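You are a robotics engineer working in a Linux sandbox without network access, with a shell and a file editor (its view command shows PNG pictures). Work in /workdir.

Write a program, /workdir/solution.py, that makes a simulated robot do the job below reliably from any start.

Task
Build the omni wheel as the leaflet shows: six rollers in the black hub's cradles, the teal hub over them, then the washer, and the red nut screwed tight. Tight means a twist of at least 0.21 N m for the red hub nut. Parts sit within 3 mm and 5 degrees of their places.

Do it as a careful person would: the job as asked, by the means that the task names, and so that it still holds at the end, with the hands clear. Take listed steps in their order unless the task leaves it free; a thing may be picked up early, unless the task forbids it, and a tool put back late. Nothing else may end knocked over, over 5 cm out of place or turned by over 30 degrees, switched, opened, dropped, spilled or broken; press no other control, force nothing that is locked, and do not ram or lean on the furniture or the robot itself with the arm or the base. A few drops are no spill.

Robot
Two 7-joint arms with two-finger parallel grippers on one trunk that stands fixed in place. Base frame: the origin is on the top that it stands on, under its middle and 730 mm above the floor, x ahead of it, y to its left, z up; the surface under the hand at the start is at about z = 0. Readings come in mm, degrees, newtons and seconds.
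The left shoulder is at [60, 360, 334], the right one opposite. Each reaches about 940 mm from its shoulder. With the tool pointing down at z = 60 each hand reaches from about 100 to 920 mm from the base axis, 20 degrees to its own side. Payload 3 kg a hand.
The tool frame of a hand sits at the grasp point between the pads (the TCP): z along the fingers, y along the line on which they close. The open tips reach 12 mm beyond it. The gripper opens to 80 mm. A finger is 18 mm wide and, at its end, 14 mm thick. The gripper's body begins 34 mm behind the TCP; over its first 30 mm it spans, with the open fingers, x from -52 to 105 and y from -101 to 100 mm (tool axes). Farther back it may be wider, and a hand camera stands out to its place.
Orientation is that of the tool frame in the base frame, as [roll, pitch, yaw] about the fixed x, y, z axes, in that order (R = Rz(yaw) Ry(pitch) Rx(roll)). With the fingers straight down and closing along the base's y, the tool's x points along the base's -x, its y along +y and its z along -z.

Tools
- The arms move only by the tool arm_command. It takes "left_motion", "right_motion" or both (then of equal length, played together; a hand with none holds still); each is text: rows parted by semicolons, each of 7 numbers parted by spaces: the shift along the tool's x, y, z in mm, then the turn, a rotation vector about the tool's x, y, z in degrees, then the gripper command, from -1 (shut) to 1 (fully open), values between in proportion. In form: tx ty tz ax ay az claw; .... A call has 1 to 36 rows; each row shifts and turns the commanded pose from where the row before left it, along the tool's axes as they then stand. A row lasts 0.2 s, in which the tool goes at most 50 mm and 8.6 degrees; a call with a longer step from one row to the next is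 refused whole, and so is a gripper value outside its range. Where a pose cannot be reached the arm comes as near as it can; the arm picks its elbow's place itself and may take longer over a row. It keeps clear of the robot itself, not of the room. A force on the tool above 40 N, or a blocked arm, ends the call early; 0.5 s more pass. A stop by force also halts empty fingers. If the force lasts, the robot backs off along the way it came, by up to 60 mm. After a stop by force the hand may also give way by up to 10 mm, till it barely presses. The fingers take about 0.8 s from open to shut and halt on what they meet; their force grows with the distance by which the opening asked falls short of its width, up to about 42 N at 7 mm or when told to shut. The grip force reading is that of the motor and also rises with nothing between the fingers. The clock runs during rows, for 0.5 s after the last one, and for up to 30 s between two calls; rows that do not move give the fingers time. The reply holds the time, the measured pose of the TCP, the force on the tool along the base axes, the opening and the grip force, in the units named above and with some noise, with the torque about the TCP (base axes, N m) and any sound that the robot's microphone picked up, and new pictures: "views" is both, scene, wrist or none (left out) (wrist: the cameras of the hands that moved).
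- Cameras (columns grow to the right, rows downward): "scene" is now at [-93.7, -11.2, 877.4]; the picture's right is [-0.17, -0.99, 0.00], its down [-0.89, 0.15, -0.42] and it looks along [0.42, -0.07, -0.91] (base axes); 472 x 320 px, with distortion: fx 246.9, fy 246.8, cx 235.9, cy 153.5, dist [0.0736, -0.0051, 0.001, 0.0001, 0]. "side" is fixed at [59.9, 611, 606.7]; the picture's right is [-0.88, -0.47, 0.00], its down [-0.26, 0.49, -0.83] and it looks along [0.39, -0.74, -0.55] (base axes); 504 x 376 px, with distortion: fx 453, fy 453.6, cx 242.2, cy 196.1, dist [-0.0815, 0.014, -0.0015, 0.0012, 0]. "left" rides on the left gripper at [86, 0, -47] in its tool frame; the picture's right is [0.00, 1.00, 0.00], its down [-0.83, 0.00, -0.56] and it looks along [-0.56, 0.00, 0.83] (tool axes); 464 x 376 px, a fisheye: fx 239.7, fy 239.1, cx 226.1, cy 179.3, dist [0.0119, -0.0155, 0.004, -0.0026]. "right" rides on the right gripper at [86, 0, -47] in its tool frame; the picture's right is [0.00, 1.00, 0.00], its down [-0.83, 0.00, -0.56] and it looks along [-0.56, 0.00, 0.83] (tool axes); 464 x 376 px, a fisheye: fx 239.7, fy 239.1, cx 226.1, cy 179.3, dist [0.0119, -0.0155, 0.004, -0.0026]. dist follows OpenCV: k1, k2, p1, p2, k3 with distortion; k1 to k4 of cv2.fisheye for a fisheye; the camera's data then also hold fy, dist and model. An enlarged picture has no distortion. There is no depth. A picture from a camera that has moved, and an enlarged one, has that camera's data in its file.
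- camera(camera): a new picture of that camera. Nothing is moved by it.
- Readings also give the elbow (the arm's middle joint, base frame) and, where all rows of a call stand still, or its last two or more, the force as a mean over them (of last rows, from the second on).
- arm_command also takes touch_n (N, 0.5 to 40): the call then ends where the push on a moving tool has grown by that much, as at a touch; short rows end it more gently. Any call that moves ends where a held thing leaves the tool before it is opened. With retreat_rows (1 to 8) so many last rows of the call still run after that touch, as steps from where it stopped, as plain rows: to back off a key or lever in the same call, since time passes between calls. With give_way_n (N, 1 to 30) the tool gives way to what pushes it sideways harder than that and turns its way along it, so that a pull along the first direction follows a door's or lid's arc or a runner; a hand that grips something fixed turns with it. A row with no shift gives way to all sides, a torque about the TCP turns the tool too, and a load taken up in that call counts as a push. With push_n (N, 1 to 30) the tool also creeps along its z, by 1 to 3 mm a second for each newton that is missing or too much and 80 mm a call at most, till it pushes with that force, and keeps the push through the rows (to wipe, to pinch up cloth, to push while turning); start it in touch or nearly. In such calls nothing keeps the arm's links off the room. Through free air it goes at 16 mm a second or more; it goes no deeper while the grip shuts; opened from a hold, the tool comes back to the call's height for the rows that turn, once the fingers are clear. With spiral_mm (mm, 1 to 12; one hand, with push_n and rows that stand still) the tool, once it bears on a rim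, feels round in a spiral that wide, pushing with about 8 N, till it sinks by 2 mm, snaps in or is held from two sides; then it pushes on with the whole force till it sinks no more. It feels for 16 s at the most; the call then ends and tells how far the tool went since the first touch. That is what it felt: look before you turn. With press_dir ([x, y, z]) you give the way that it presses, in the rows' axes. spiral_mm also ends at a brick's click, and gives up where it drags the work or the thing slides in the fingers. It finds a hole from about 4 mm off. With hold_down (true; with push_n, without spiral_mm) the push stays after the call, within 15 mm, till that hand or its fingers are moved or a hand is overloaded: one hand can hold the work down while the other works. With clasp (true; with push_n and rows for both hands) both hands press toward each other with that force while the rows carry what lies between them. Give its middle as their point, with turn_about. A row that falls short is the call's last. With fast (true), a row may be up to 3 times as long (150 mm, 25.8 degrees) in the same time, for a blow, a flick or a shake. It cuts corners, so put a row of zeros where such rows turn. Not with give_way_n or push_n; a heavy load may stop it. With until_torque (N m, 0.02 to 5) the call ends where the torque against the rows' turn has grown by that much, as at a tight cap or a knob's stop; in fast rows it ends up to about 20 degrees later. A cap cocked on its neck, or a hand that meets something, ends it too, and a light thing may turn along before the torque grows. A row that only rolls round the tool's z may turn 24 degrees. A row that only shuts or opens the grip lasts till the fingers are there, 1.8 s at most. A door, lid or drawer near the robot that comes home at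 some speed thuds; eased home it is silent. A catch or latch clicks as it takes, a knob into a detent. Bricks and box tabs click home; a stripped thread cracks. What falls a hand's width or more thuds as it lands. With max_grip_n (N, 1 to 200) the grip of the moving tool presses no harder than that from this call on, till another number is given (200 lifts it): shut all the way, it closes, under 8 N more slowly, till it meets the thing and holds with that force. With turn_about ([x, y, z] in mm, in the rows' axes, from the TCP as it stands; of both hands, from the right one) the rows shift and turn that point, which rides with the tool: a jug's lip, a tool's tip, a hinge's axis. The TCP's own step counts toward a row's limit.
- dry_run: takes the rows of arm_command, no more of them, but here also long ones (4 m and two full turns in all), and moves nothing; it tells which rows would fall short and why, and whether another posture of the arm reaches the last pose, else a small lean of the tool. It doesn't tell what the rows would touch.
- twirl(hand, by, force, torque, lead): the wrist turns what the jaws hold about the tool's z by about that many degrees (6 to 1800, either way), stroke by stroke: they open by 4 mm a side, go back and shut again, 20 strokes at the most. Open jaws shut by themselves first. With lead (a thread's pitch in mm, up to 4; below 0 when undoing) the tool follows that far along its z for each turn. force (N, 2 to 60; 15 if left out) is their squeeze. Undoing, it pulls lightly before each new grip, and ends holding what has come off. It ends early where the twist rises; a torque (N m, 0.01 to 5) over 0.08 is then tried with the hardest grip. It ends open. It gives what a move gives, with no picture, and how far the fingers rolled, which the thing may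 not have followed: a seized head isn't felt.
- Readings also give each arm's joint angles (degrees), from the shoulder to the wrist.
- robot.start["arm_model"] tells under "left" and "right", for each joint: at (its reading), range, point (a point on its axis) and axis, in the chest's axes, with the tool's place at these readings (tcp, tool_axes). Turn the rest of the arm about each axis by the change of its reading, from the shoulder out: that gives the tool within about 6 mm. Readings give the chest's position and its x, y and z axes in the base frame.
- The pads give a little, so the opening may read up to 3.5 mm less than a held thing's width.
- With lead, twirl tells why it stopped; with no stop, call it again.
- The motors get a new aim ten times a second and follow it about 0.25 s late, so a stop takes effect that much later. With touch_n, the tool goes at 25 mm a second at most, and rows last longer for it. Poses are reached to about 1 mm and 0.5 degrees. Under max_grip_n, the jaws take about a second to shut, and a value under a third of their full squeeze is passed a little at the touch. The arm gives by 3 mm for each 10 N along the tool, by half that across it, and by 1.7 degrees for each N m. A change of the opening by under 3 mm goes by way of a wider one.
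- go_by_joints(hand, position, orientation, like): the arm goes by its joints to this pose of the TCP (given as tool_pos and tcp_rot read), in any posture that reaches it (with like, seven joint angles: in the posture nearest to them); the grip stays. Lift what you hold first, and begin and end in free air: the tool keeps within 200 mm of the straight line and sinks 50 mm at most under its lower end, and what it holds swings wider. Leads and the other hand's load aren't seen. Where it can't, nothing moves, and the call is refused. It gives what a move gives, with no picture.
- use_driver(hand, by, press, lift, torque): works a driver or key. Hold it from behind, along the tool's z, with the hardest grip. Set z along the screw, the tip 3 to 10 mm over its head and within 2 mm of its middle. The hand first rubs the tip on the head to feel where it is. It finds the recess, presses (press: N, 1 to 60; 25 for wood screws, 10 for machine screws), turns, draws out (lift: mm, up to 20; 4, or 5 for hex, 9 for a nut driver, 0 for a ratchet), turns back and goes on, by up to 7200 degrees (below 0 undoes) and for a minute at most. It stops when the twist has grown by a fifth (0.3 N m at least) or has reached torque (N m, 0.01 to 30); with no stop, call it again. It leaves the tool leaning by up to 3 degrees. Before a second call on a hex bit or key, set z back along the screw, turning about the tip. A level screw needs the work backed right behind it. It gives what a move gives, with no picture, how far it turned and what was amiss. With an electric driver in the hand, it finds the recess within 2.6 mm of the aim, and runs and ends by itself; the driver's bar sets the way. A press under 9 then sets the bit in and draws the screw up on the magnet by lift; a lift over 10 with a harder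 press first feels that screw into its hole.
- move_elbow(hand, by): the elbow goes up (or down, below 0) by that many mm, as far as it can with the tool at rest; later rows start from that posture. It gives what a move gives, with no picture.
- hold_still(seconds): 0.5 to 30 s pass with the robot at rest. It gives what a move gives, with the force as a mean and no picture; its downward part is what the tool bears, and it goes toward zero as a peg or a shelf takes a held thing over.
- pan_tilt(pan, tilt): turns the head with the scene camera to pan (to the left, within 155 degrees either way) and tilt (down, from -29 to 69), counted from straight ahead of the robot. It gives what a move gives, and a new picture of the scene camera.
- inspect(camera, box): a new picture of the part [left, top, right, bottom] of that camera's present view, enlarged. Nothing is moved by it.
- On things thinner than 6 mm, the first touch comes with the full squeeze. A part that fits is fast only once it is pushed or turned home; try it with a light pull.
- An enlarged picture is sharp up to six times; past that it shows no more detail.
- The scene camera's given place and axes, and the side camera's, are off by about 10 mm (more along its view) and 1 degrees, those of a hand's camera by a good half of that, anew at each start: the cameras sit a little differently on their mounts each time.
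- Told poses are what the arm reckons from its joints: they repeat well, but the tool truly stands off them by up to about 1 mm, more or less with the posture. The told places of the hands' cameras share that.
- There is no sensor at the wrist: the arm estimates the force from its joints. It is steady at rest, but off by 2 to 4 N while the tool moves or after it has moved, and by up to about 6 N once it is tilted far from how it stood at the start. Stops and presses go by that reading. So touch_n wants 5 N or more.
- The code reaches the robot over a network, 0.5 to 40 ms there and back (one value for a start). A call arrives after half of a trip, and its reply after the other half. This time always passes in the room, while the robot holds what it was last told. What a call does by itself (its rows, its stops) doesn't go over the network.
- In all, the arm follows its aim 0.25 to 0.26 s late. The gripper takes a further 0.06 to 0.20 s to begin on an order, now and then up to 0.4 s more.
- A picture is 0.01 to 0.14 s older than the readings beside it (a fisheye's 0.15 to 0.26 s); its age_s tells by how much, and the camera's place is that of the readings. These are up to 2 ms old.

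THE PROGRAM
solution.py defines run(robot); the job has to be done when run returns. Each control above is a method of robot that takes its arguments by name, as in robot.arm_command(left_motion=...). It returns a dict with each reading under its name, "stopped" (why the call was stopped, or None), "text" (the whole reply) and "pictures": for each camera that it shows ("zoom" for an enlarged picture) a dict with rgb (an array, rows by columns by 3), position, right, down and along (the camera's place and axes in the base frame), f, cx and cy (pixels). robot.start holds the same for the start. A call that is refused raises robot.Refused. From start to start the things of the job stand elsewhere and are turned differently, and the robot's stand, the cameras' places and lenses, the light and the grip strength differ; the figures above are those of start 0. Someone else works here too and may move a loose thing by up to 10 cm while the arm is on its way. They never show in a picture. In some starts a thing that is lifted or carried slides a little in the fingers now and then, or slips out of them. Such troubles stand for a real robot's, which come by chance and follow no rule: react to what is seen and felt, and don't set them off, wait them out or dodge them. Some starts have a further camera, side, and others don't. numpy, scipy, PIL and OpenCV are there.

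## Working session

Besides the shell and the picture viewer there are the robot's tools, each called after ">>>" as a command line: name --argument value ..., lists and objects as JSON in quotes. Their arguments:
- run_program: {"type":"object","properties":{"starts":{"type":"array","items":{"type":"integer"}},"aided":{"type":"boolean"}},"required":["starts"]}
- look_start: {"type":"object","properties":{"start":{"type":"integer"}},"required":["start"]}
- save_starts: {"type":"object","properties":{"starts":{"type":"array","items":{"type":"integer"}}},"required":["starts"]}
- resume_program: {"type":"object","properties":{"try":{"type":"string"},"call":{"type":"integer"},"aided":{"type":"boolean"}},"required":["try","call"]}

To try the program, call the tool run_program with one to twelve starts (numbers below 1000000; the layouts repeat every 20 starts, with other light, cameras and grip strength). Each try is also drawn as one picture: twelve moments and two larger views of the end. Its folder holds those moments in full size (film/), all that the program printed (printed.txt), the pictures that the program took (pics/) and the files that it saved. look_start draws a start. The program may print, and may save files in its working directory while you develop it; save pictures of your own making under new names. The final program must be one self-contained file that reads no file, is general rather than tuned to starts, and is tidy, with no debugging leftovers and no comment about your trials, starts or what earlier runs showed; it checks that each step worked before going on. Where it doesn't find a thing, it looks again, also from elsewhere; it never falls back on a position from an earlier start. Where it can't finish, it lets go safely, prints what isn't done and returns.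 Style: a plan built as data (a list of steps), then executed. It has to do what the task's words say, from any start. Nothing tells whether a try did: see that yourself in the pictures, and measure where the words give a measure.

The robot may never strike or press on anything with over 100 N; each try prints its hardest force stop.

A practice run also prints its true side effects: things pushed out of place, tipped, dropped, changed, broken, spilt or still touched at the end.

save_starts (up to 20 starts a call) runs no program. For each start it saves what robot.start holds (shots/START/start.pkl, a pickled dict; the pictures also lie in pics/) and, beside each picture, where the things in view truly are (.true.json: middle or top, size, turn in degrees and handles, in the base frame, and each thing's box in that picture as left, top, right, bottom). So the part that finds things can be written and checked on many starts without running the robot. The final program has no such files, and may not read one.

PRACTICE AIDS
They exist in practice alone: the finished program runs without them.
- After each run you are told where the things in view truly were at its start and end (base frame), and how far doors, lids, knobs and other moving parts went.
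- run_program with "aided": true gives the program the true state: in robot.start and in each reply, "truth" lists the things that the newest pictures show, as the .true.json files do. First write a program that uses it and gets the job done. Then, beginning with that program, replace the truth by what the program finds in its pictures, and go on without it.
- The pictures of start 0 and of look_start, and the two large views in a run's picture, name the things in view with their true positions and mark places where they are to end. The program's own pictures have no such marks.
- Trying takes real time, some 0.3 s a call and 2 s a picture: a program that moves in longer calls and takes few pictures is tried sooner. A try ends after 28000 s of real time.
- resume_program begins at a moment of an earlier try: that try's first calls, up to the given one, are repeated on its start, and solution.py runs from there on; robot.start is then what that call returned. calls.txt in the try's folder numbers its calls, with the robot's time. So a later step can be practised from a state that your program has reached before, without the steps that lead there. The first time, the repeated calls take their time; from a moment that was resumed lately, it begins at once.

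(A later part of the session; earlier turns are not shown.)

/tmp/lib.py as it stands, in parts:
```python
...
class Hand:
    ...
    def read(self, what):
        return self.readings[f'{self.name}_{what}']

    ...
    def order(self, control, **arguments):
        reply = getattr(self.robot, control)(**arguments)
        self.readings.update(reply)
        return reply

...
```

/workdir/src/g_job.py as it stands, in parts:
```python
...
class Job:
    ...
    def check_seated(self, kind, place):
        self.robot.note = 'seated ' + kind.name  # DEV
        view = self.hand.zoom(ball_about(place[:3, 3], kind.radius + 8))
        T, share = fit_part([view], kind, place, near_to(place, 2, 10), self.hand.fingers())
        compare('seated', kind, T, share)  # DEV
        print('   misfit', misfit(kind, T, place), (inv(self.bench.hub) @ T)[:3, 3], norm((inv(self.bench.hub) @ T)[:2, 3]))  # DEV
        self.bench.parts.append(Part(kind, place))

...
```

```bash
cd /workdir && cat src/[a-z]_*.py | python3 -c "
import sys; s=sys.stdin.read()
s=s.replace('for kind in [ROLLER, TEAL_HUB, WASHER, NUT]:','for kind in [TEAL_HUB, WASHER, NUT]:')
s=s.replace('''            for _ in range(3):
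                reply = hand.order('twirl', hand=hand.name, by=1800''','''            for _ in range(2):
                reply = hand.order('twirl', hand=hand.name, by=900''')
s=s.replace('''                self.check_seated(kind, bench.hub @ on_hub)
        self.let_go''','''                self.check_seated(kind, bench.hub @ on_hub)
            raise KeyError('stop here')
        self.let_go''')
print(s)" > solution.py; cat dev/harness.py >> solution.py; python3 -m py_compile solution.py
```

```text
(no output)
```

>>> run_program --starts '[7]' --aided true

```text
start 7: the program ran to its end; ended at 116 s after 82 calls; force stops 0; side effects: omni washer is still touched; picture: runs/023_start7/film.png
truly, at the start (base frame, mm): orange roller middle [222.0, 227.0, 18.0], turned 62.0 degrees; orange roller middle [268.0, 176.0, 18.0], turned -18.0 degrees; orange roller middle [247.0, 104.0, 18.0], turned -72.0 degrees; orange roller middle [483.0, 66.0, 10.0], turned -85.0 degrees; orange roller middle [457.0, 307.0, 10.0], turned -91.0 degrees; orange roller middle [374.0, 339.0, 10.0], turned -115.0 degrees; teal upper hub middle [251.0, -105.0, 16.0], turned 160.0 degrees; steel hub washer middle [368.0, -215.0, 19.0], turned -90.0 degrees; red hub nut middle [416.0, -182.0, 15.0], turned -47.0 degrees; leaflet middle [587.0, 19.0, 133.0], turned -97.0 degrees; orange club t-shirt middle [586.0, -400.0, 39.0], its own corners (two of the hem, then the upper outer ends) [[667.0, -404.0, 6.0], [591.0, -422.0, 5.0], [570.0, -301.0, 5.0], [647.0, -473.0, 7.0]], the middle of its top edge [494.0, -347.0, 6.0], 17% lying open; black lower hub middle [328.0, 30.0, 31.0], turned -90.0 degrees; gray shirt tote middle [595.0, -390.0, 43.0],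 turned 90.0 degrees; omni wheel kit board middle [320.0, 30.0, 12.0], turned -90.0 degrees
truly, at the end (base frame, mm): orange roller middle [222.0, 227.0, 18.0], turned 62.0 degrees; orange roller middle [268.0, 176.0, 18.0], turned -18.0 degrees; orange roller middle [247.0, 104.0, 18.0], turned -72.0 degrees; orange roller middle [483.0, 66.0, 10.0], turned -85.0 degrees; orange roller middle [457.0, 307.0, 10.0], turned -91.0 degrees; orange roller middle [374.0, 339.0, 10.0], turned -115.0 degrees; teal upper hub middle [327.0, 30.0, 30.0], turned 150.0 degrees; steel hub washer middle [368.0, -215.0, 59.0], turned -90.0 degrees; red hub nut middle [416.0, -182.0, 15.0], turned -47.0 degrees; black lower hub middle [327.0, 30.0, 31.0], turned -90.0 degrees; omni wheel kit board middle [320.0, 30.0, 12.0], turned -90.0 degrees; orange club t-shirt middle [586.0, -400.0, 39.0], its own corners (two of the hem, then the upper outer ends) [[667.0, -404.0, 6.0], [591.0, -422.0, 5.0], [570.0, -301.0, 5.0], [647.0, -473.0, 7.0]], the middle of its top edge [494.0, -347.0, 6.0], 17% lying open; gray shirt tote middle [595.0, -390.0, 43.0], turned 90.0 degrees; leaflet middle [587.0, 19.0, 133.0], turned -97.0 degrees
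60.0 tilt 0 z [8.0, 23.0]
   seen nut [ 415.2 -181.4   14.6] yaw 7.9 tilt 1.0 | err [-0.8  0.6 -0.4] true yaw -47.0 tilt 0 z [8.0, 21.0]
   seen roller [267.1 176.   18. ] yaw 162.5 tilt 3.6 | err [-0.9  0.  -0. ] true yaw -18.0 tilt 4 z [7.0, 29.0]
   seen roller [246.  103.9  18.1] yaw -72.4 tilt -6.3 | err [-1.  -0.1  0.1] true yaw -72.0 tilt 4 z [7.0, 29.0]
   seen roller [221.2 226.8  18.1] yaw 62.0 tilt -4.7 | err [-0.8 -0.2  0.1] true yaw 62.0 tilt 4 z [7.0, 29.0]
   seen roller [482.3  66.5  10. ] yaw 95.1 tilt -3.6 | err [-0.7  0.5  0. ] true yaw -85.0 tilt 30 z [-5.0, 24.0]
   seen roller [455.5 307.2  10.2] yaw 88.7 tilt 4.8 | err [-1.5  0.2  0.2] true yaw -91.0 tilt 4 z [-1.0, 21.0]
   seen roller [372.2 338.1  10.4] yaw 63.8 tilt 7.3 | err [-1.8 -0.9  0.4] true yaw -115.0 tilt 4 z [-1.0, 21.0]
[38] survey t=46 cpu=10: 8 parts, 0 seated
plan left teal hub [ 250.22 -104.56   15.86] cost 0.0 lean [0.15] grip 0.0 42
   [42] close teal hub [ 250.3 -105.2   15.5] yaw 10.2 tilt 0.2 share 0.96 | err [-0.7 -0.2 -0.5] true yaw 160.0 tilt 0 z [8.0, 23.0]
   gripped 31.0 16.6 posture [ 46.9  29.3  17.2 133.9 -25.7  19.4  36.5]
   [51] held teal hub [ 249.8 -106.    55.5] yaw 10.3 tilt 0.4 share 0.96 | err [-0.2 -0.   0.5] true yaw 160.0 tilt 0 z [47.0, 63.0] in hand [-1.19 -0.68 11.81] axis [ -0.3  -0.1 -57.3]
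   ring [ 0.04 -0.28  0.29]
   [55] held teal hub [327.6  29.4  69.4] yaw -0.0 tilt 0.2 share 0.97 | err [-0.4 -0.6  0.4] true yaw 150.0 tilt 0 z [62.0, 77.0] in hand [-1.06 -0.82 12.13] axis [ -0.3  -0.  -57.3]
   [61] arm_command stopped: stopped in row 21 (left hand): touch
   lowered [-0.6  -0.02 -0.51] [0.2, 0.6, 2.2] lean [0.3] [ 28.6  19.7  17.1 149.2 -25.1  12.9   9.4]
   [64] seated teal hub [326.6  29.3  29.8] yaw 0.5 tilt 0.2 share 0.96 | err [-0.4 -0.7 -0.2] true yaw 150.0 tilt 0 z [22.0, 37.0]
   misfit (np.float64(0.5551635381464693), 0.2680073213467118) [-0.54 -0.02 29.82] 0.5422634379137524
[69] survey t=94 cpu=11: 8 parts, 1 seated
plan left washer [ 368.04 -215.52   18.5 ] cost 0.0 lean [0.] grip 0.0 38
   [73] close washer [ 366.8 -215.1   18.1] yaw 0.2 tilt 0.3 share 1.03 | err [-1.2 -0.1 -0.9] true yaw -90.0 tilt 0 z [17.0, 20.0]
   gripped 26.8 16.1 posture [  34.2   50.2   30.1   99.   -35.9   41.5 -141.3]
   [82] held washer [ 366.4 -215.7   58.7] yaw 0.2 tilt 0.4 share 1.08 | err [-1.6 -0.7 -0.3] true yaw -90.0 tilt 0 z [57.0, 61.0] in hand [-0.11  0.89  7.94] axis [ -0.4  -0.7 -57.3]
SETBACK no place to lay the washer down
```

```bash
cd /workdir && grep -v '   seen roller' runs/023_start7/printed.txt | cut -c1-220; tail -4 runs/023_start7/calls.txt
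```

```text
left mount [0.61 1.4  1.73] [0.   0.29 0.59] hub [327.11  29.61   8.  ] 0.3261710367085439 yaw 0.2066305092126222
leaflet [588.63  19.95   0.  ] -6.2917411798586 bulky [(array([ 597. , -375.5,   47.5]), array([130. , 192.5,  47.5]))]
   seen teal hub [ 250.2 -104.6   15.9] yaw 10.2 tilt 0.1 | err [-0.8  0.4 -0.1] true yaw 160.0 tilt 0 z [8.0, 23.0]
   seen nut [ 415.2 -181.4   14.6] yaw 7.9 tilt 1.0 | err [-0.8  0.6 -0.4] true yaw -47.0 tilt 0 z [8.0, 21.0]
[38] survey t=46 cpu=10: 8 parts, 0 seated
plan left teal hub [ 250.22 -104.56   15.86] cost 0.0 lean [0.15] grip 0.0 42
   [42] close teal hub [ 250.3 -105.2   15.5] yaw 10.2 tilt 0.2 share 0.96 | err [-0.7 -0.2 -0.5] true yaw 160.0 tilt 0 z [8.0, 23.0]
   gripped 31.0 16.6 posture [ 46.9  29.3  17.2 133.9 -25.7  19.4  36.5]
   [51] held teal hub [ 249.8 -106.    55.5] yaw 10.3 tilt 0.4 share 0.96 | err [-0.2 -0.   0.5] true yaw 160.0 tilt 0 z [47.0, 63.0] in hand [-1.19 -0.68 11.81] axis [ -0.3  -0.1 -57.3]
   ring [ 0.04 -0.28  0.29]
   [55] held teal hub [327.6  29.4  69.4] yaw -0.0 tilt 0.2 share 0.97 | err [-0.4 -0.6  0.4] true yaw 150.0 tilt 0 z [62.0, 77.0] in hand [-1.06 -0.82 12.13] axis [ -0.3  -0.  -57.3]
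   [61] arm_command stopped: stopped in row 21 (left hand): touch
   lowered [-0.6  -0.02 -0.51] [0.2, 0.6, 2.2] lean [0.3] [ 28.6  19.7  17.1 149.2 -25.1  12.9   9.4]
   [64] seated teal hub [326.6  29.3  29.8] yaw 0.5 tilt 0.2 share 0.96 | err [-0.4 -0.7 -0.2] true yaw 150.0 tilt 0 z [22.0, 37.0]
   misfit (np.float64(0.5551635381464693), 0.2680073213467118) [-0.54 -0.02 29.82] 0.5422634379137524
[69] survey t=94 cpu=11: 8 parts, 1 seated
plan left washer [ 368.04 -215.52   18.5 ] cost 0.0 lean [0.] grip 0.0 38
   [73] close washer [ 366.8 -215.1   18.1] yaw 0.2 tilt 0.3 share 1.03 | err [-1.2 -0.1 -0.9] true yaw -90.0 tilt 0 z [17.0, 20.0]
   gripped 26.8 16.1 posture [  34.2   50.2   30.1   99.   -35.9   41.5 -141.3]
   [82] held washer [ 366.4 -215.7   58.7] yaw 0.2 tilt 0.4 share 1.08 | err [-1.6 -0.7 -0.3] true yaw -90.0 tilt 0 z [57.0, 61.0] in hand [-0.11  0.89  7.94] axis [ -0.4  -0.7 -57.3]
SETBACK no place to lay the washer down
79 111.8 s arm_command
80 114.1 s arm_command
81 115.8 s arm_command
82 115.9 s inspect
```

```bash
cd /workdir && ls && wc -l src/*.py dev/*.py && cat build.sh && ls runs
```

```text
__pycache__
build.sh
dev
pics
runs
shots
solution.py
src
start0
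tab.py
   241 src/a_geom.py
    89 src/b_arm.py
   138 src/b_hand.py
   217 src/c_fit.py
   171 src/d_world.py
   207 src/e_see.py
   144 src/f_plan.py
   299 src/g_job.py
    67 dev/base.py
    40 dev/collect1.py
    47 dev/exp2.py
    43 dev/exp3.py
     9 dev/exp_head.py
    26 dev/grid.py
    84 dev/harness.py
    17 dev/lg.py
    67 dev/meas.py
    10 dev/mont.py
     4 dev/rep.py
    19 dev/t_cal.py
    33 dev/t_dims.py
    11 dev/t_find.py
    10 dev/t_leaf.py
    21 dev/t_ortho.py
    54 dev/t_plan.py
    73 dev/t_shape.py
    30 dev/t_wash.py
  2171 total
#!/bin/bash
cd /workdir
if [ "$1" = final ]; then cat src/[a-z]_*.py | grep -v '# DEV$' > solution.py; else cat src/[a-z]_*.py dev/harness.py > solution.py; fi
python3 -m py_compile solution.py && wc -l solution.py
002_start1
003_start0
004_start0
005_start0
006_start0
007_start13
007_start17
007_start2
007_start7
008_start17
009_start17
010_start19
011_start19
012_start19
013_start19
014_start19
015_start19
016_start19
017_start19
018_start19
019_start19
020_start0
020_start1
020_start13
020_start19
020_start2
020_start7
021_start19
022_start19
023_start7
```

```bash
cd /workdir && cat src/a_geom.py src/b_arm.py src/b_hand.py
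```

```text
import functools
import itertools
import math
from collections import namedtuple

import cv2
import numpy as np
from scipy.ndimage import map_coordinates
from scipy.optimize import least_squares, minimize
from scipy.spatial.transform import Rotation

UP = np.array([0.0, 0.0, 1.0])
BOARD_TOP = 8.0
RING_RADIUS = 60.0


# ---------------------------------------------------------------- poses

def pose(place=(0, 0, 0), axes=None):
    T = np.eye(4)
    T[:3, 3] = place
    if axes is not None:
        T[:3, :3] = axes
    return T


def turn(axis, degrees):
    return pose(axes=Rotation.from_euler(axis, degrees, degrees=True).as_matrix())


def nudge(v):
    """The pose made of a shift (mm) and a rotation vector (degrees)."""
    return pose(v[:3], Rotation.from_rotvec(np.radians(v[3:6])).as_matrix())


def rotvec(T):
    return np.degrees(Rotation.from_matrix(T[:3, :3]).as_rotvec())


def inv(T):
    return pose(-T[:3, :3].T @ T[:3, 3], T[:3, :3].T)


def apply(T, points):
    return np.asarray(points, float) @ T[:3, :3].T + T[:3, 3]


def norm(v):
    return np.linalg.norm(v, axis=-1)


def unit(v):
    return v / (norm(v)[..., None] + 1e-12)


def wrap(degrees, period=360.0):
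    return (degrees + period / 2) % period - period / 2


def angle(u, v):
    return math.degrees(math.acos(np.clip(unit(u) @ unit(v), -1, 1)))


def bearing(v):
    return math.degrees(math.atan2(v[1], v[0]))


def downward(place, yaw):
    """The tool pointing straight down, its camera looking along the bearing yaw."""
    return pose(place) @ turn('z', yaw) @ turn('y', 180)


def raised(T, by):
    return pose(UP * by) @ T


def circle(radius, z=0.0, count=36):
    a = np.arange(count) * 2 * np.pi / count
    return np.c_[radius * np.cos(a), radius * np.sin(a), np.full(count, z)]


class Setback(Exception):
    """A step did not work; looking again and retrying may cure it."""


# ---------------------------------------------------------------- pictures

class View:
    """A picture with its camera. mount corrects the camera's told pose."""

    def __init__(self, picture, mount=np.eye(4)):
        self.rgb = picture['rgb']
        axes = np.column_stack([picture[k] for k in ('right', 'down', 'along')])
        self.told = pose(picture['position'], Rotation.from_matrix(axes).as_matrix())
        self.pose = self.told @ mount
        self.focal = np.array([picture['f'], picture.get('fy', picture['f'])])
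        self.middle = np.array([picture['cx'], picture['cy']])
        self.fisheye = picture.get('model') == 'fisheye'
        self.dist = np.array(picture.get('dist', np.zeros(5)), float)

    @property
    def eye(self):
        return self.pose[:3, 3]

    def _bend(self, t):
        terms = self.dist[:4] if self.fisheye else self.dist[:2]
        return 1 + sum(k * t ** (2 * i + 2) for i, k in enumerate(terms))

    def project(self, points):
        q = apply(inv(self.pose), points)
        side = np.hypot(q[..., 0], q[..., 1]) + 1e-9
        off = np.minimum(np.arctan2(side, q[..., 2]), 1.3)
        t = off if self.fisheye else np.tan(off)
        return q[..., :2] * (t * self._bend(t) / side)[..., None] * self.focal + self.middle

    def rays(self, pixels):
        a = (np.asarray(pixels, float) - self.middle) / self.focal
        r = norm(a) + 1e-9
        t = r
        for _ in range(6):
            t = r / self._bend(t)
        off = t if self.fisheye else np.arctan(t)
        local = np.concatenate([a * (np.sin(off) / r)[..., None], np.cos(off)[..., None]], -1)
        return local @ self.pose[:3, :3].T

    def at_height(self, pixels, z):
        d = self.rays(pixels)
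        return self.eye + d * ((z - self.eye[2]) / np.minimum(d[..., 2:], -0.05))

    def shows(self, pixels, border=2):
        h, w = self.rgb.shape[:2]
        return np.all((pixels >= border) & (pixels <= np.array([w, h]) - 1 - border), axis=-1)

    def sample(self, image, pixels):
        """Values of an image of this view at fractional pixels; 0 outside it."""
        if image.ndim == 3:
            return np.stack([self.sample(image[..., c], pixels) for c in range(image.shape[2])], -1)
        return map_coordinates(image.astype(np.float32), [pixels[..., 1], pixels[..., 0]], order=1)

    def from_above(self, image, middle, half, cell):
        """The image laid on the level plane through middle, and each cell's place."""
        steps = np.arange(-half, half + cell / 2, cell)
        y, x = np.meshgrid(steps, steps)
        places = np.stack([x, y, 0 * x], -1) + middle
        return self.sample(image, self.project(places)), places


def blueness(rgb):
    c = cv2.GaussianBlur(rgb.astype(np.float32), (0, 0), 1.0) + 4
    return np.log(c[..., 2] / c[..., 0])


def find_board(view):
    """Rough middle and yaw of the blue kit board, or None."""
    blue, places = view.from_above(blueness(view.rgb) + 10, np.array([350, 0, BOARD_TOP]), 650, 4.0)
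    seen = blue > 5
    if not seen.any():
        return None
    mask = (blue > np.median(blue[seen]) + 0.33).astype(np.uint8)
    mask = cv2.morphologyEx(mask, cv2.MORPH_OPEN, np.ones((5, 5), np.uint8))
    count, labels, stats, _ = cv2.connectedComponentsWithStats(mask)
    if count < 2 or stats[1:, 4].max() * 16 < 50000:
        return None
    points = places[labels == 1 + stats[1:, 4].argmax()][:, :2]
    middle, size, yaw = cv2.minAreaRect(points.astype(np.float32))
    yaw = wrap(yaw + (90 if size[0] > size[1] else 0), 180)
    return pose([*middle, 0]) @ turn('z', yaw)


def thin_lines(view, width):
    """How much brighter each pixel is than its surround, for lines under width pixels."""
    red = cv2.GaussianBlur(view.rgb[..., 0].astype(np.float32), (0, 0), 0.6)
    size = 2 * int(width) + 3
    floor = cv2.morphologyEx(red, cv2.MORPH_OPEN, np.ones((size, size), np.uint8))
    return (red - floor) / (floor + 20)


def search_ring(view, guess, reach):
    """Rough middle of the white ring within reach of guess."""
    scale = view.focal[0] / norm(guess - view.eye)
    lines = np.clip(thin_lines(view, 1.5 * scale), 0, 0.3)
    flat, places = view.from_above(lines, guess, reach + 70, 1.0)
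    steps = np.arange(-70, 71.0)
    distance = np.hypot(*np.meshgrid(steps, steps))
    best = (-1.0, guess)
    for radius in RING_RADIUS * np.arange(0.9, 1.11, 0.02):
        off = distance - radius
        stencil = np.exp(-off ** 2 / 3) - 0.5 * np.exp(-off ** 2 / 12)
        score = cv2.matchTemplate(flat, stencil.astype(np.float32), cv2.TM_CCORR)
        i, j = np.unravel_index(score.argmax(), score.shape)
        if score[i, j] > best[0]:
            ahead = places[i + 70, j + 70] - view.eye
            best = (score[i, j], view.eye + ahead * RING_RADIUS / radius)
    return best[1]


def ring_pixels(view, middle, width):
    """Pixels on the white line that runs within width mm of a ring about middle."""
    lines = thin_lines(view, 1.5 * view.focal[0] / norm(middle - view.eye))
    radii = RING_RADIUS + np.arange(-width, width + 0.01, 0.1)
    pixels = view.project(middle + circle(1, count=180)[:, None] * radii[:, None])
    profile = view.sample(lines, pixels)
    peak, where = profile.max(1), profile.argmax(1)
    weight = np.clip(profile - peak[:, None] / 2, 0, None)
    weight *= np.abs(np.arange(len(radii)) - where[:, None]) < 12
    good = (peak > 0.12) & view.shows(pixels).all(1) & (weight[:, 0] == 0) & (weight[:, -1] == 0)
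    return (pixels[good] * weight[good, :, None]).sum(1) / weight[good].sum(1)[:, None]


def ring_misses(view, pixels, middle):
    return norm(view.at_height(pixels, middle[2]) - middle) - RING_RADIUS


def fit_ring(view, guess, widths=(4.0, 2.0), doubt=10.0):
    """Middle of the white ring near guess, or None. doubt: how far its height may be off."""
    middle = guess
    for width in widths:
        pixels = ring_pixels(view, middle, width)
        if len(pixels) < 40:
            return None
        middle = least_squares(lambda m: np.r_[ring_misses(view, pixels, m) / 0.2, (m[2] - guess[2]) / doubt],
                               middle, loss='soft_l1').x
    return middle if (np.abs(ring_misses(view, pixels, middle)) < 0.7).sum() >= 40 else None


def fit_mount(views, middles):
    """How a hand camera truly sits, and the ring's middle, from its views of the ring."""
    sightings = [ring_pixels(view, middle, 2.5) for view, middle in zip(views, middles)]
    sway = np.array([[view.eye[2] / 1500] for view in views])

    def misses(x):
        slack = x[8:].reshape(-1, 3)
        parts = [x[:3] / 10, x[3:6] / 2, (slack / sway).ravel()]
        for view, pixels, off in zip(views, sightings, slack):
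            view.pose = view.told @ nudge(x[:6])
            parts.append(ring_misses(view, pixels, np.r_[x[6:8], BOARD_TOP] + off) / 0.3)
        return np.concatenate(parts)

    x = np.r_[np.zeros(6), np.mean(middles, 0)[:2], np.zeros(3 * len(views))]
    x = least_squares(misses, least_squares(misses, x).x, loss='soft_l1').x
    return nudge(x[:6]), np.r_[x[6:8], BOARD_TOP], np.abs(x[8:]).max()


# ---------------------------------------------------------------- arm kinematics

JOINT_MARGIN = 7.0


class Kinematics:
    """Forward and inverse kinematics of one arm, for many postures at once (degrees, mm)."""

    def __init__(self, start, name):
        model = start['arm_model'][name]
        chest = pose(start['chest position'], np.transpose(start['chest axes']))
        self.at = np.array(model['at'])
        self.low, self.high = np.transpose(model['range'])
        self.points = apply(chest, model['point'])
        self.axes = unit(np.array(model['axis']) @ chest[:3, :3].T)
        self.tool = chest @ pose(model['tcp'], Rotation.from_matrix(np.transpose(model['tool_axes'])).as_matrix())
        bent = [self.bones(np.r_[0, 0, 0, elbow, 0, 0, 0]) for elbow in (self.high[3] - JOINT_MARGIN, 30)]
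        self.spans = [norm(bones[2] - bones[0]) for bones in bent]

    def links(self, q):
        """For each posture, how each of the seven links has moved from its place at the start."""
        spins = np.radians(q - self.at)[..., None] * self.axes
        R = Rotation.from_rotvec(spins.reshape(-1, 3)).as_matrix().reshape(-1, 7, 3, 3)
        T = np.tile(np.eye(4), (len(R), 7, 1, 1))
        T[..., :3, :3] = R
        T[..., :3, 3] = self.points - np.einsum('njab,jb->nja', R, self.points)
        for j in range(1, 7):
            T[:, j] = T[:, j - 1] @ T[:, j]
        return T

    def forward(self, q):
        return self.links(q)[:, 6] @ self.tool

    def bones(self, q):
        """Shoulder, elbow, wrist and flange of one posture."""
        T = self.links(q)[0]
        return np.array([apply(T[j], self.points[j]) for j in (1, 3, 5, 6)])

    def inverse(self, goals, seeds):
        """Postures near the seeds that reach the goals, and which of them do."""
        q, goals = np.array(seeds, float), np.array(goals)
        for _ in range(30):
            T = self.links(q)
            tool = T[:, 6] @ self.tool
            axes = np.einsum('njab,jb->nja', T[..., :3, :3], self.axes)
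            points = np.einsum('njab,jb->nja', T[..., :3, :3], self.points) + T[..., :3, 3]
            spin = Rotation.from_matrix(goals[:, :3, :3] @ tool[:, :3, :3].transpose(0, 2, 1)).as_rotvec()
            miss = np.c_[(goals[:, :3, 3] - tool[:, :3, 3]) / 300, spin]
            if norm(miss).max() < 5e-4:
                break
            J = np.concatenate([np.cross(axes, tool[:, None, :3, 3] - points) / 300, axes], -1)
            step = np.einsum('nja,na->nj', J, np.linalg.solve(
                J.transpose(0, 2, 1) @ J + 1e-4 * np.eye(6), miss[..., None])[..., 0])
            step *= np.minimum(1, 0.4 / (np.abs(step).max(1, keepdims=True) + 1e-9))
            q = np.clip(q + np.degrees(step), self.low + JOINT_MARGIN, self.high - JOINT_MARGIN)
        return q, norm(miss) < 3e-3

    def may_reach(self, goals):
        """A quick test that rules out the goals whose wrist would be too near to the shoulder or too far."""
        along = goals[:, :3, 2]
        inward = self.points[1] - goals[:, :3, 3] + 207 * along
        span = norm(inward - 88 * unit(inward - along * (inward * along).sum(1, keepdims=True)))
        return (span > self.spans[0] - 5) & (span < self.spans[1] + 15)

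    def solve(self, goals):
        """Elbow-up postures for the goals, and a cost for each: infinite where there is none."""
        goals = np.array(goals)
        seeds = np.tile([0.0, 20, 0, 125, 0, 35, 0], (len(goals), 1))
        out = goals[:, :3, 3] - 200 * goals[:, :3, 2] - self.points[1]
        seeds[:, 0] = np.degrees(np.arctan2(out[:, 1], out[:, 0])) * self.axes[0, 2]
        left = self.forward(seeds)[:, :3, :3].transpose(0, 2, 1) @ goals[:, :3, :3]
        roll = np.degrees(np.arctan2(left[:, 1, 0] - left[:, 0, 1], left[:, 0, 0] + left[:, 1, 1]))
        middle = (self.low[6] + self.high[6]) / 2
        seeds[:, 6] = middle + wrap(roll * np.sign(self.axes[6] @ self.tool[:3, 2]) - middle)
        q, reached = self.inverse(goals, seeds)
        cramp = np.clip(1 - np.minimum(q - self.low, self.high - q) / 30, 0, None).sum(1)
        return q, np.where(reached, 2 * cramp + np.abs(q[:, [2, 4]]).sum(1) / 60, np.inf)

    def track(self, q, path):
        """The postures along a path from the posture q, or None if it leaves the arm's reach."""
        postures = []
        for T in path:
            (q,), (reached,) = self.inverse([T], [q])
            if not reached:
                return None
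            postures.append(q)
        return postures


# ---------------------------------------------------------------- the hands

SIDES = {'left': 1, 'right': -1}
TIP = 12.0
SQUEEZE = 18.0


def backed(T, by):
    return T @ pose([0, 0, -by])


def steps_between(A, B, shift, swing):
    """Evenly spaced poses after A up to B, at most shift mm and swing degrees apart."""
    way, spin = B[:3, 3] - A[:3, 3], rotvec(inv(A) @ B)
    count = max(1, math.ceil(max(norm(way) / shift, norm(spin) / swing)))
    return [pose(way * s) @ A @ nudge([0, 0, 0, *(spin * s)]) for s in np.arange(1, count + 1) / count]


def apart(A, B):
    """Distance and angle between two poses."""
    return norm(A[:3, 3] - B[:3, 3]), norm(rotvec(inv(A) @ B))


class Hand:
    """One arm with its gripper and its camera."""

    def __init__(self, robot, name, readings):
        self.robot, self.name, self.readings = robot, name, readings
        self.side = SIDES[name]
        self.arm = Kinematics(robot.start, name)
        self.claw = min(self.opening / 40 - 1, 1)
        self.lens = robot.start['pictures'][name]
        self.camera_on_tool = inv(self.tool) @ View(self.lens).told
        self.mount = np.eye(4)
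        self.calibrated = False

    def read(self, what):
        return self.readings[f'{self.name}_{what}']

    @property
    def tool(self):
        return pose(self.read('tool_pos'), Rotation.from_euler('xyz', self.read('tcp_rot'), degrees=True).as_matrix())

    @property
    def opening(self):
        return self.read('opening')

    @property
    def posture(self):
        return np.array(self.read('joint angles'))

    def order(self, control, **arguments):
        reply = getattr(self.robot, control)(**arguments)
        self.readings.update(reply)
        return reply

    def rows(self, poses):
        steps = [inv(A) @ B for A, B in zip([self.tool] + poses, poses)]
        return [[*S[:3, 3], *rotvec(S), self.claw] for S in steps]

    def rest(self, count=2):
        return [[0] * 6 + [self.claw]] * count

    def motion(self, rows):
        return {f'{self.name}_motion': '; '.join(' '.join(f'{v:.3f}' for v in row) for row in rows)}

    def play(self, rows, **options):
        """Runs the rows; tells why they were stopped, or None."""
        for i in range(0, len(rows), 36):
            stopped = self.order('arm_command', **self.motion(rows[i:i + 36]), **options)['stopped']
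            if stopped:
                return stopped
        return None

    def follow(self, path, pace=25.0, **options):
        """Moves through the poses of path; tells why it was stopped, or None."""
        poses = [self.tool]
        for T in path:
            poses += steps_between(poses[-1], T, pace, 8.0)
        return self.play(self.rows(poses[1:]) + self.rest(), **options)

    def move(self, path, pace=25.0):
        """Moves through free air and checks that it arrives."""
        stopped = self.follow(path, pace)
        off, askew = apart(self.tool, path[-1])
        if stopped or off > 4 or askew > 3:
            raise Setback(f'the {self.name} hand did not arrive ({stopped or "out of reach"})')

    def settle(self, T):
        """Takes out the last fraction of a millimetre."""
        for _ in range(4):
            off, askew = apart(self.tool, T)
            if off < 0.25 and askew < 0.4:
                break
            self.move([T], 10)

    def in_reach(self, path):
        """Whether the robot itself finds the whole path within reach."""
        corners = [path[i] for i in np.unique(np.linspace(0, len(path) - 1, 30).round().astype(int))]
        return 'fall short' not in self.robot.dry_run(**self.motion(self.rows(corners)))['text']

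    def jump(self, T):
        """Goes by joints to a pose high in free air, taking up the elbow-up posture."""
        angles = Rotation.from_matrix(T[:3, :3]).as_euler('xyz', degrees=True)
        reply = self.order('go_by_joints', hand=self.name, position=T[:3, 3].tolist(),
                           orientation=angles.tolist(), like=self.arm.solve([T])[0][0].tolist())
        self.play(self.rest())
        if reply['stopped'] or apart(self.tool, T)[0] > 10:
            raise Setback(f'the {self.name} arm did not arrive ({reply["stopped"]})')

    def open(self, width):
        self.claw = float(np.clip(width / 40 - 1, -1, 1))
        self.play(self.rest(4))

    def shut(self):
        self.claw = -1.0
        self.play(self.rest(5), max_grip_n=SQUEEZE)

    def fingers(self):
        """The two fingers as convex bodies, where they are now."""
        return [apply(self.tool, np.vstack([block((-9, 9), (0, 14.5), (TIP, -6)), block((-10, 10), (0, 26), (-22, -34))])
                      * [1, side, 1] + [0, side * self.opening / 2, 0]) for side in (1, -1)]

    def view(self):
        return View(self.robot.camera(camera=self.name)['pictures'][self.name], self.mount)

    def zoom(self, points):
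        """An enlarged picture that takes in the given points."""
        camera = View(self.lens)
        camera.pose = self.tool @ self.camera_on_tool @ self.mount
        pixels = camera.project(points)
        size = np.array(camera.rgb.shape[1::-1])
        middle, half = (pixels.max(0) + pixels.min(0)) / 2, max(np.ptp(pixels, axis=0).max() / 2, 38)
        low, high = np.clip(middle - half, 0, size - 40), np.clip(middle + half, 40, size)
        reply = self.robot.inspect(camera=self.name, box=[int(v) for v in (*low, *high)])
        return View(reply['pictures']['zoom'], self.mount)
```

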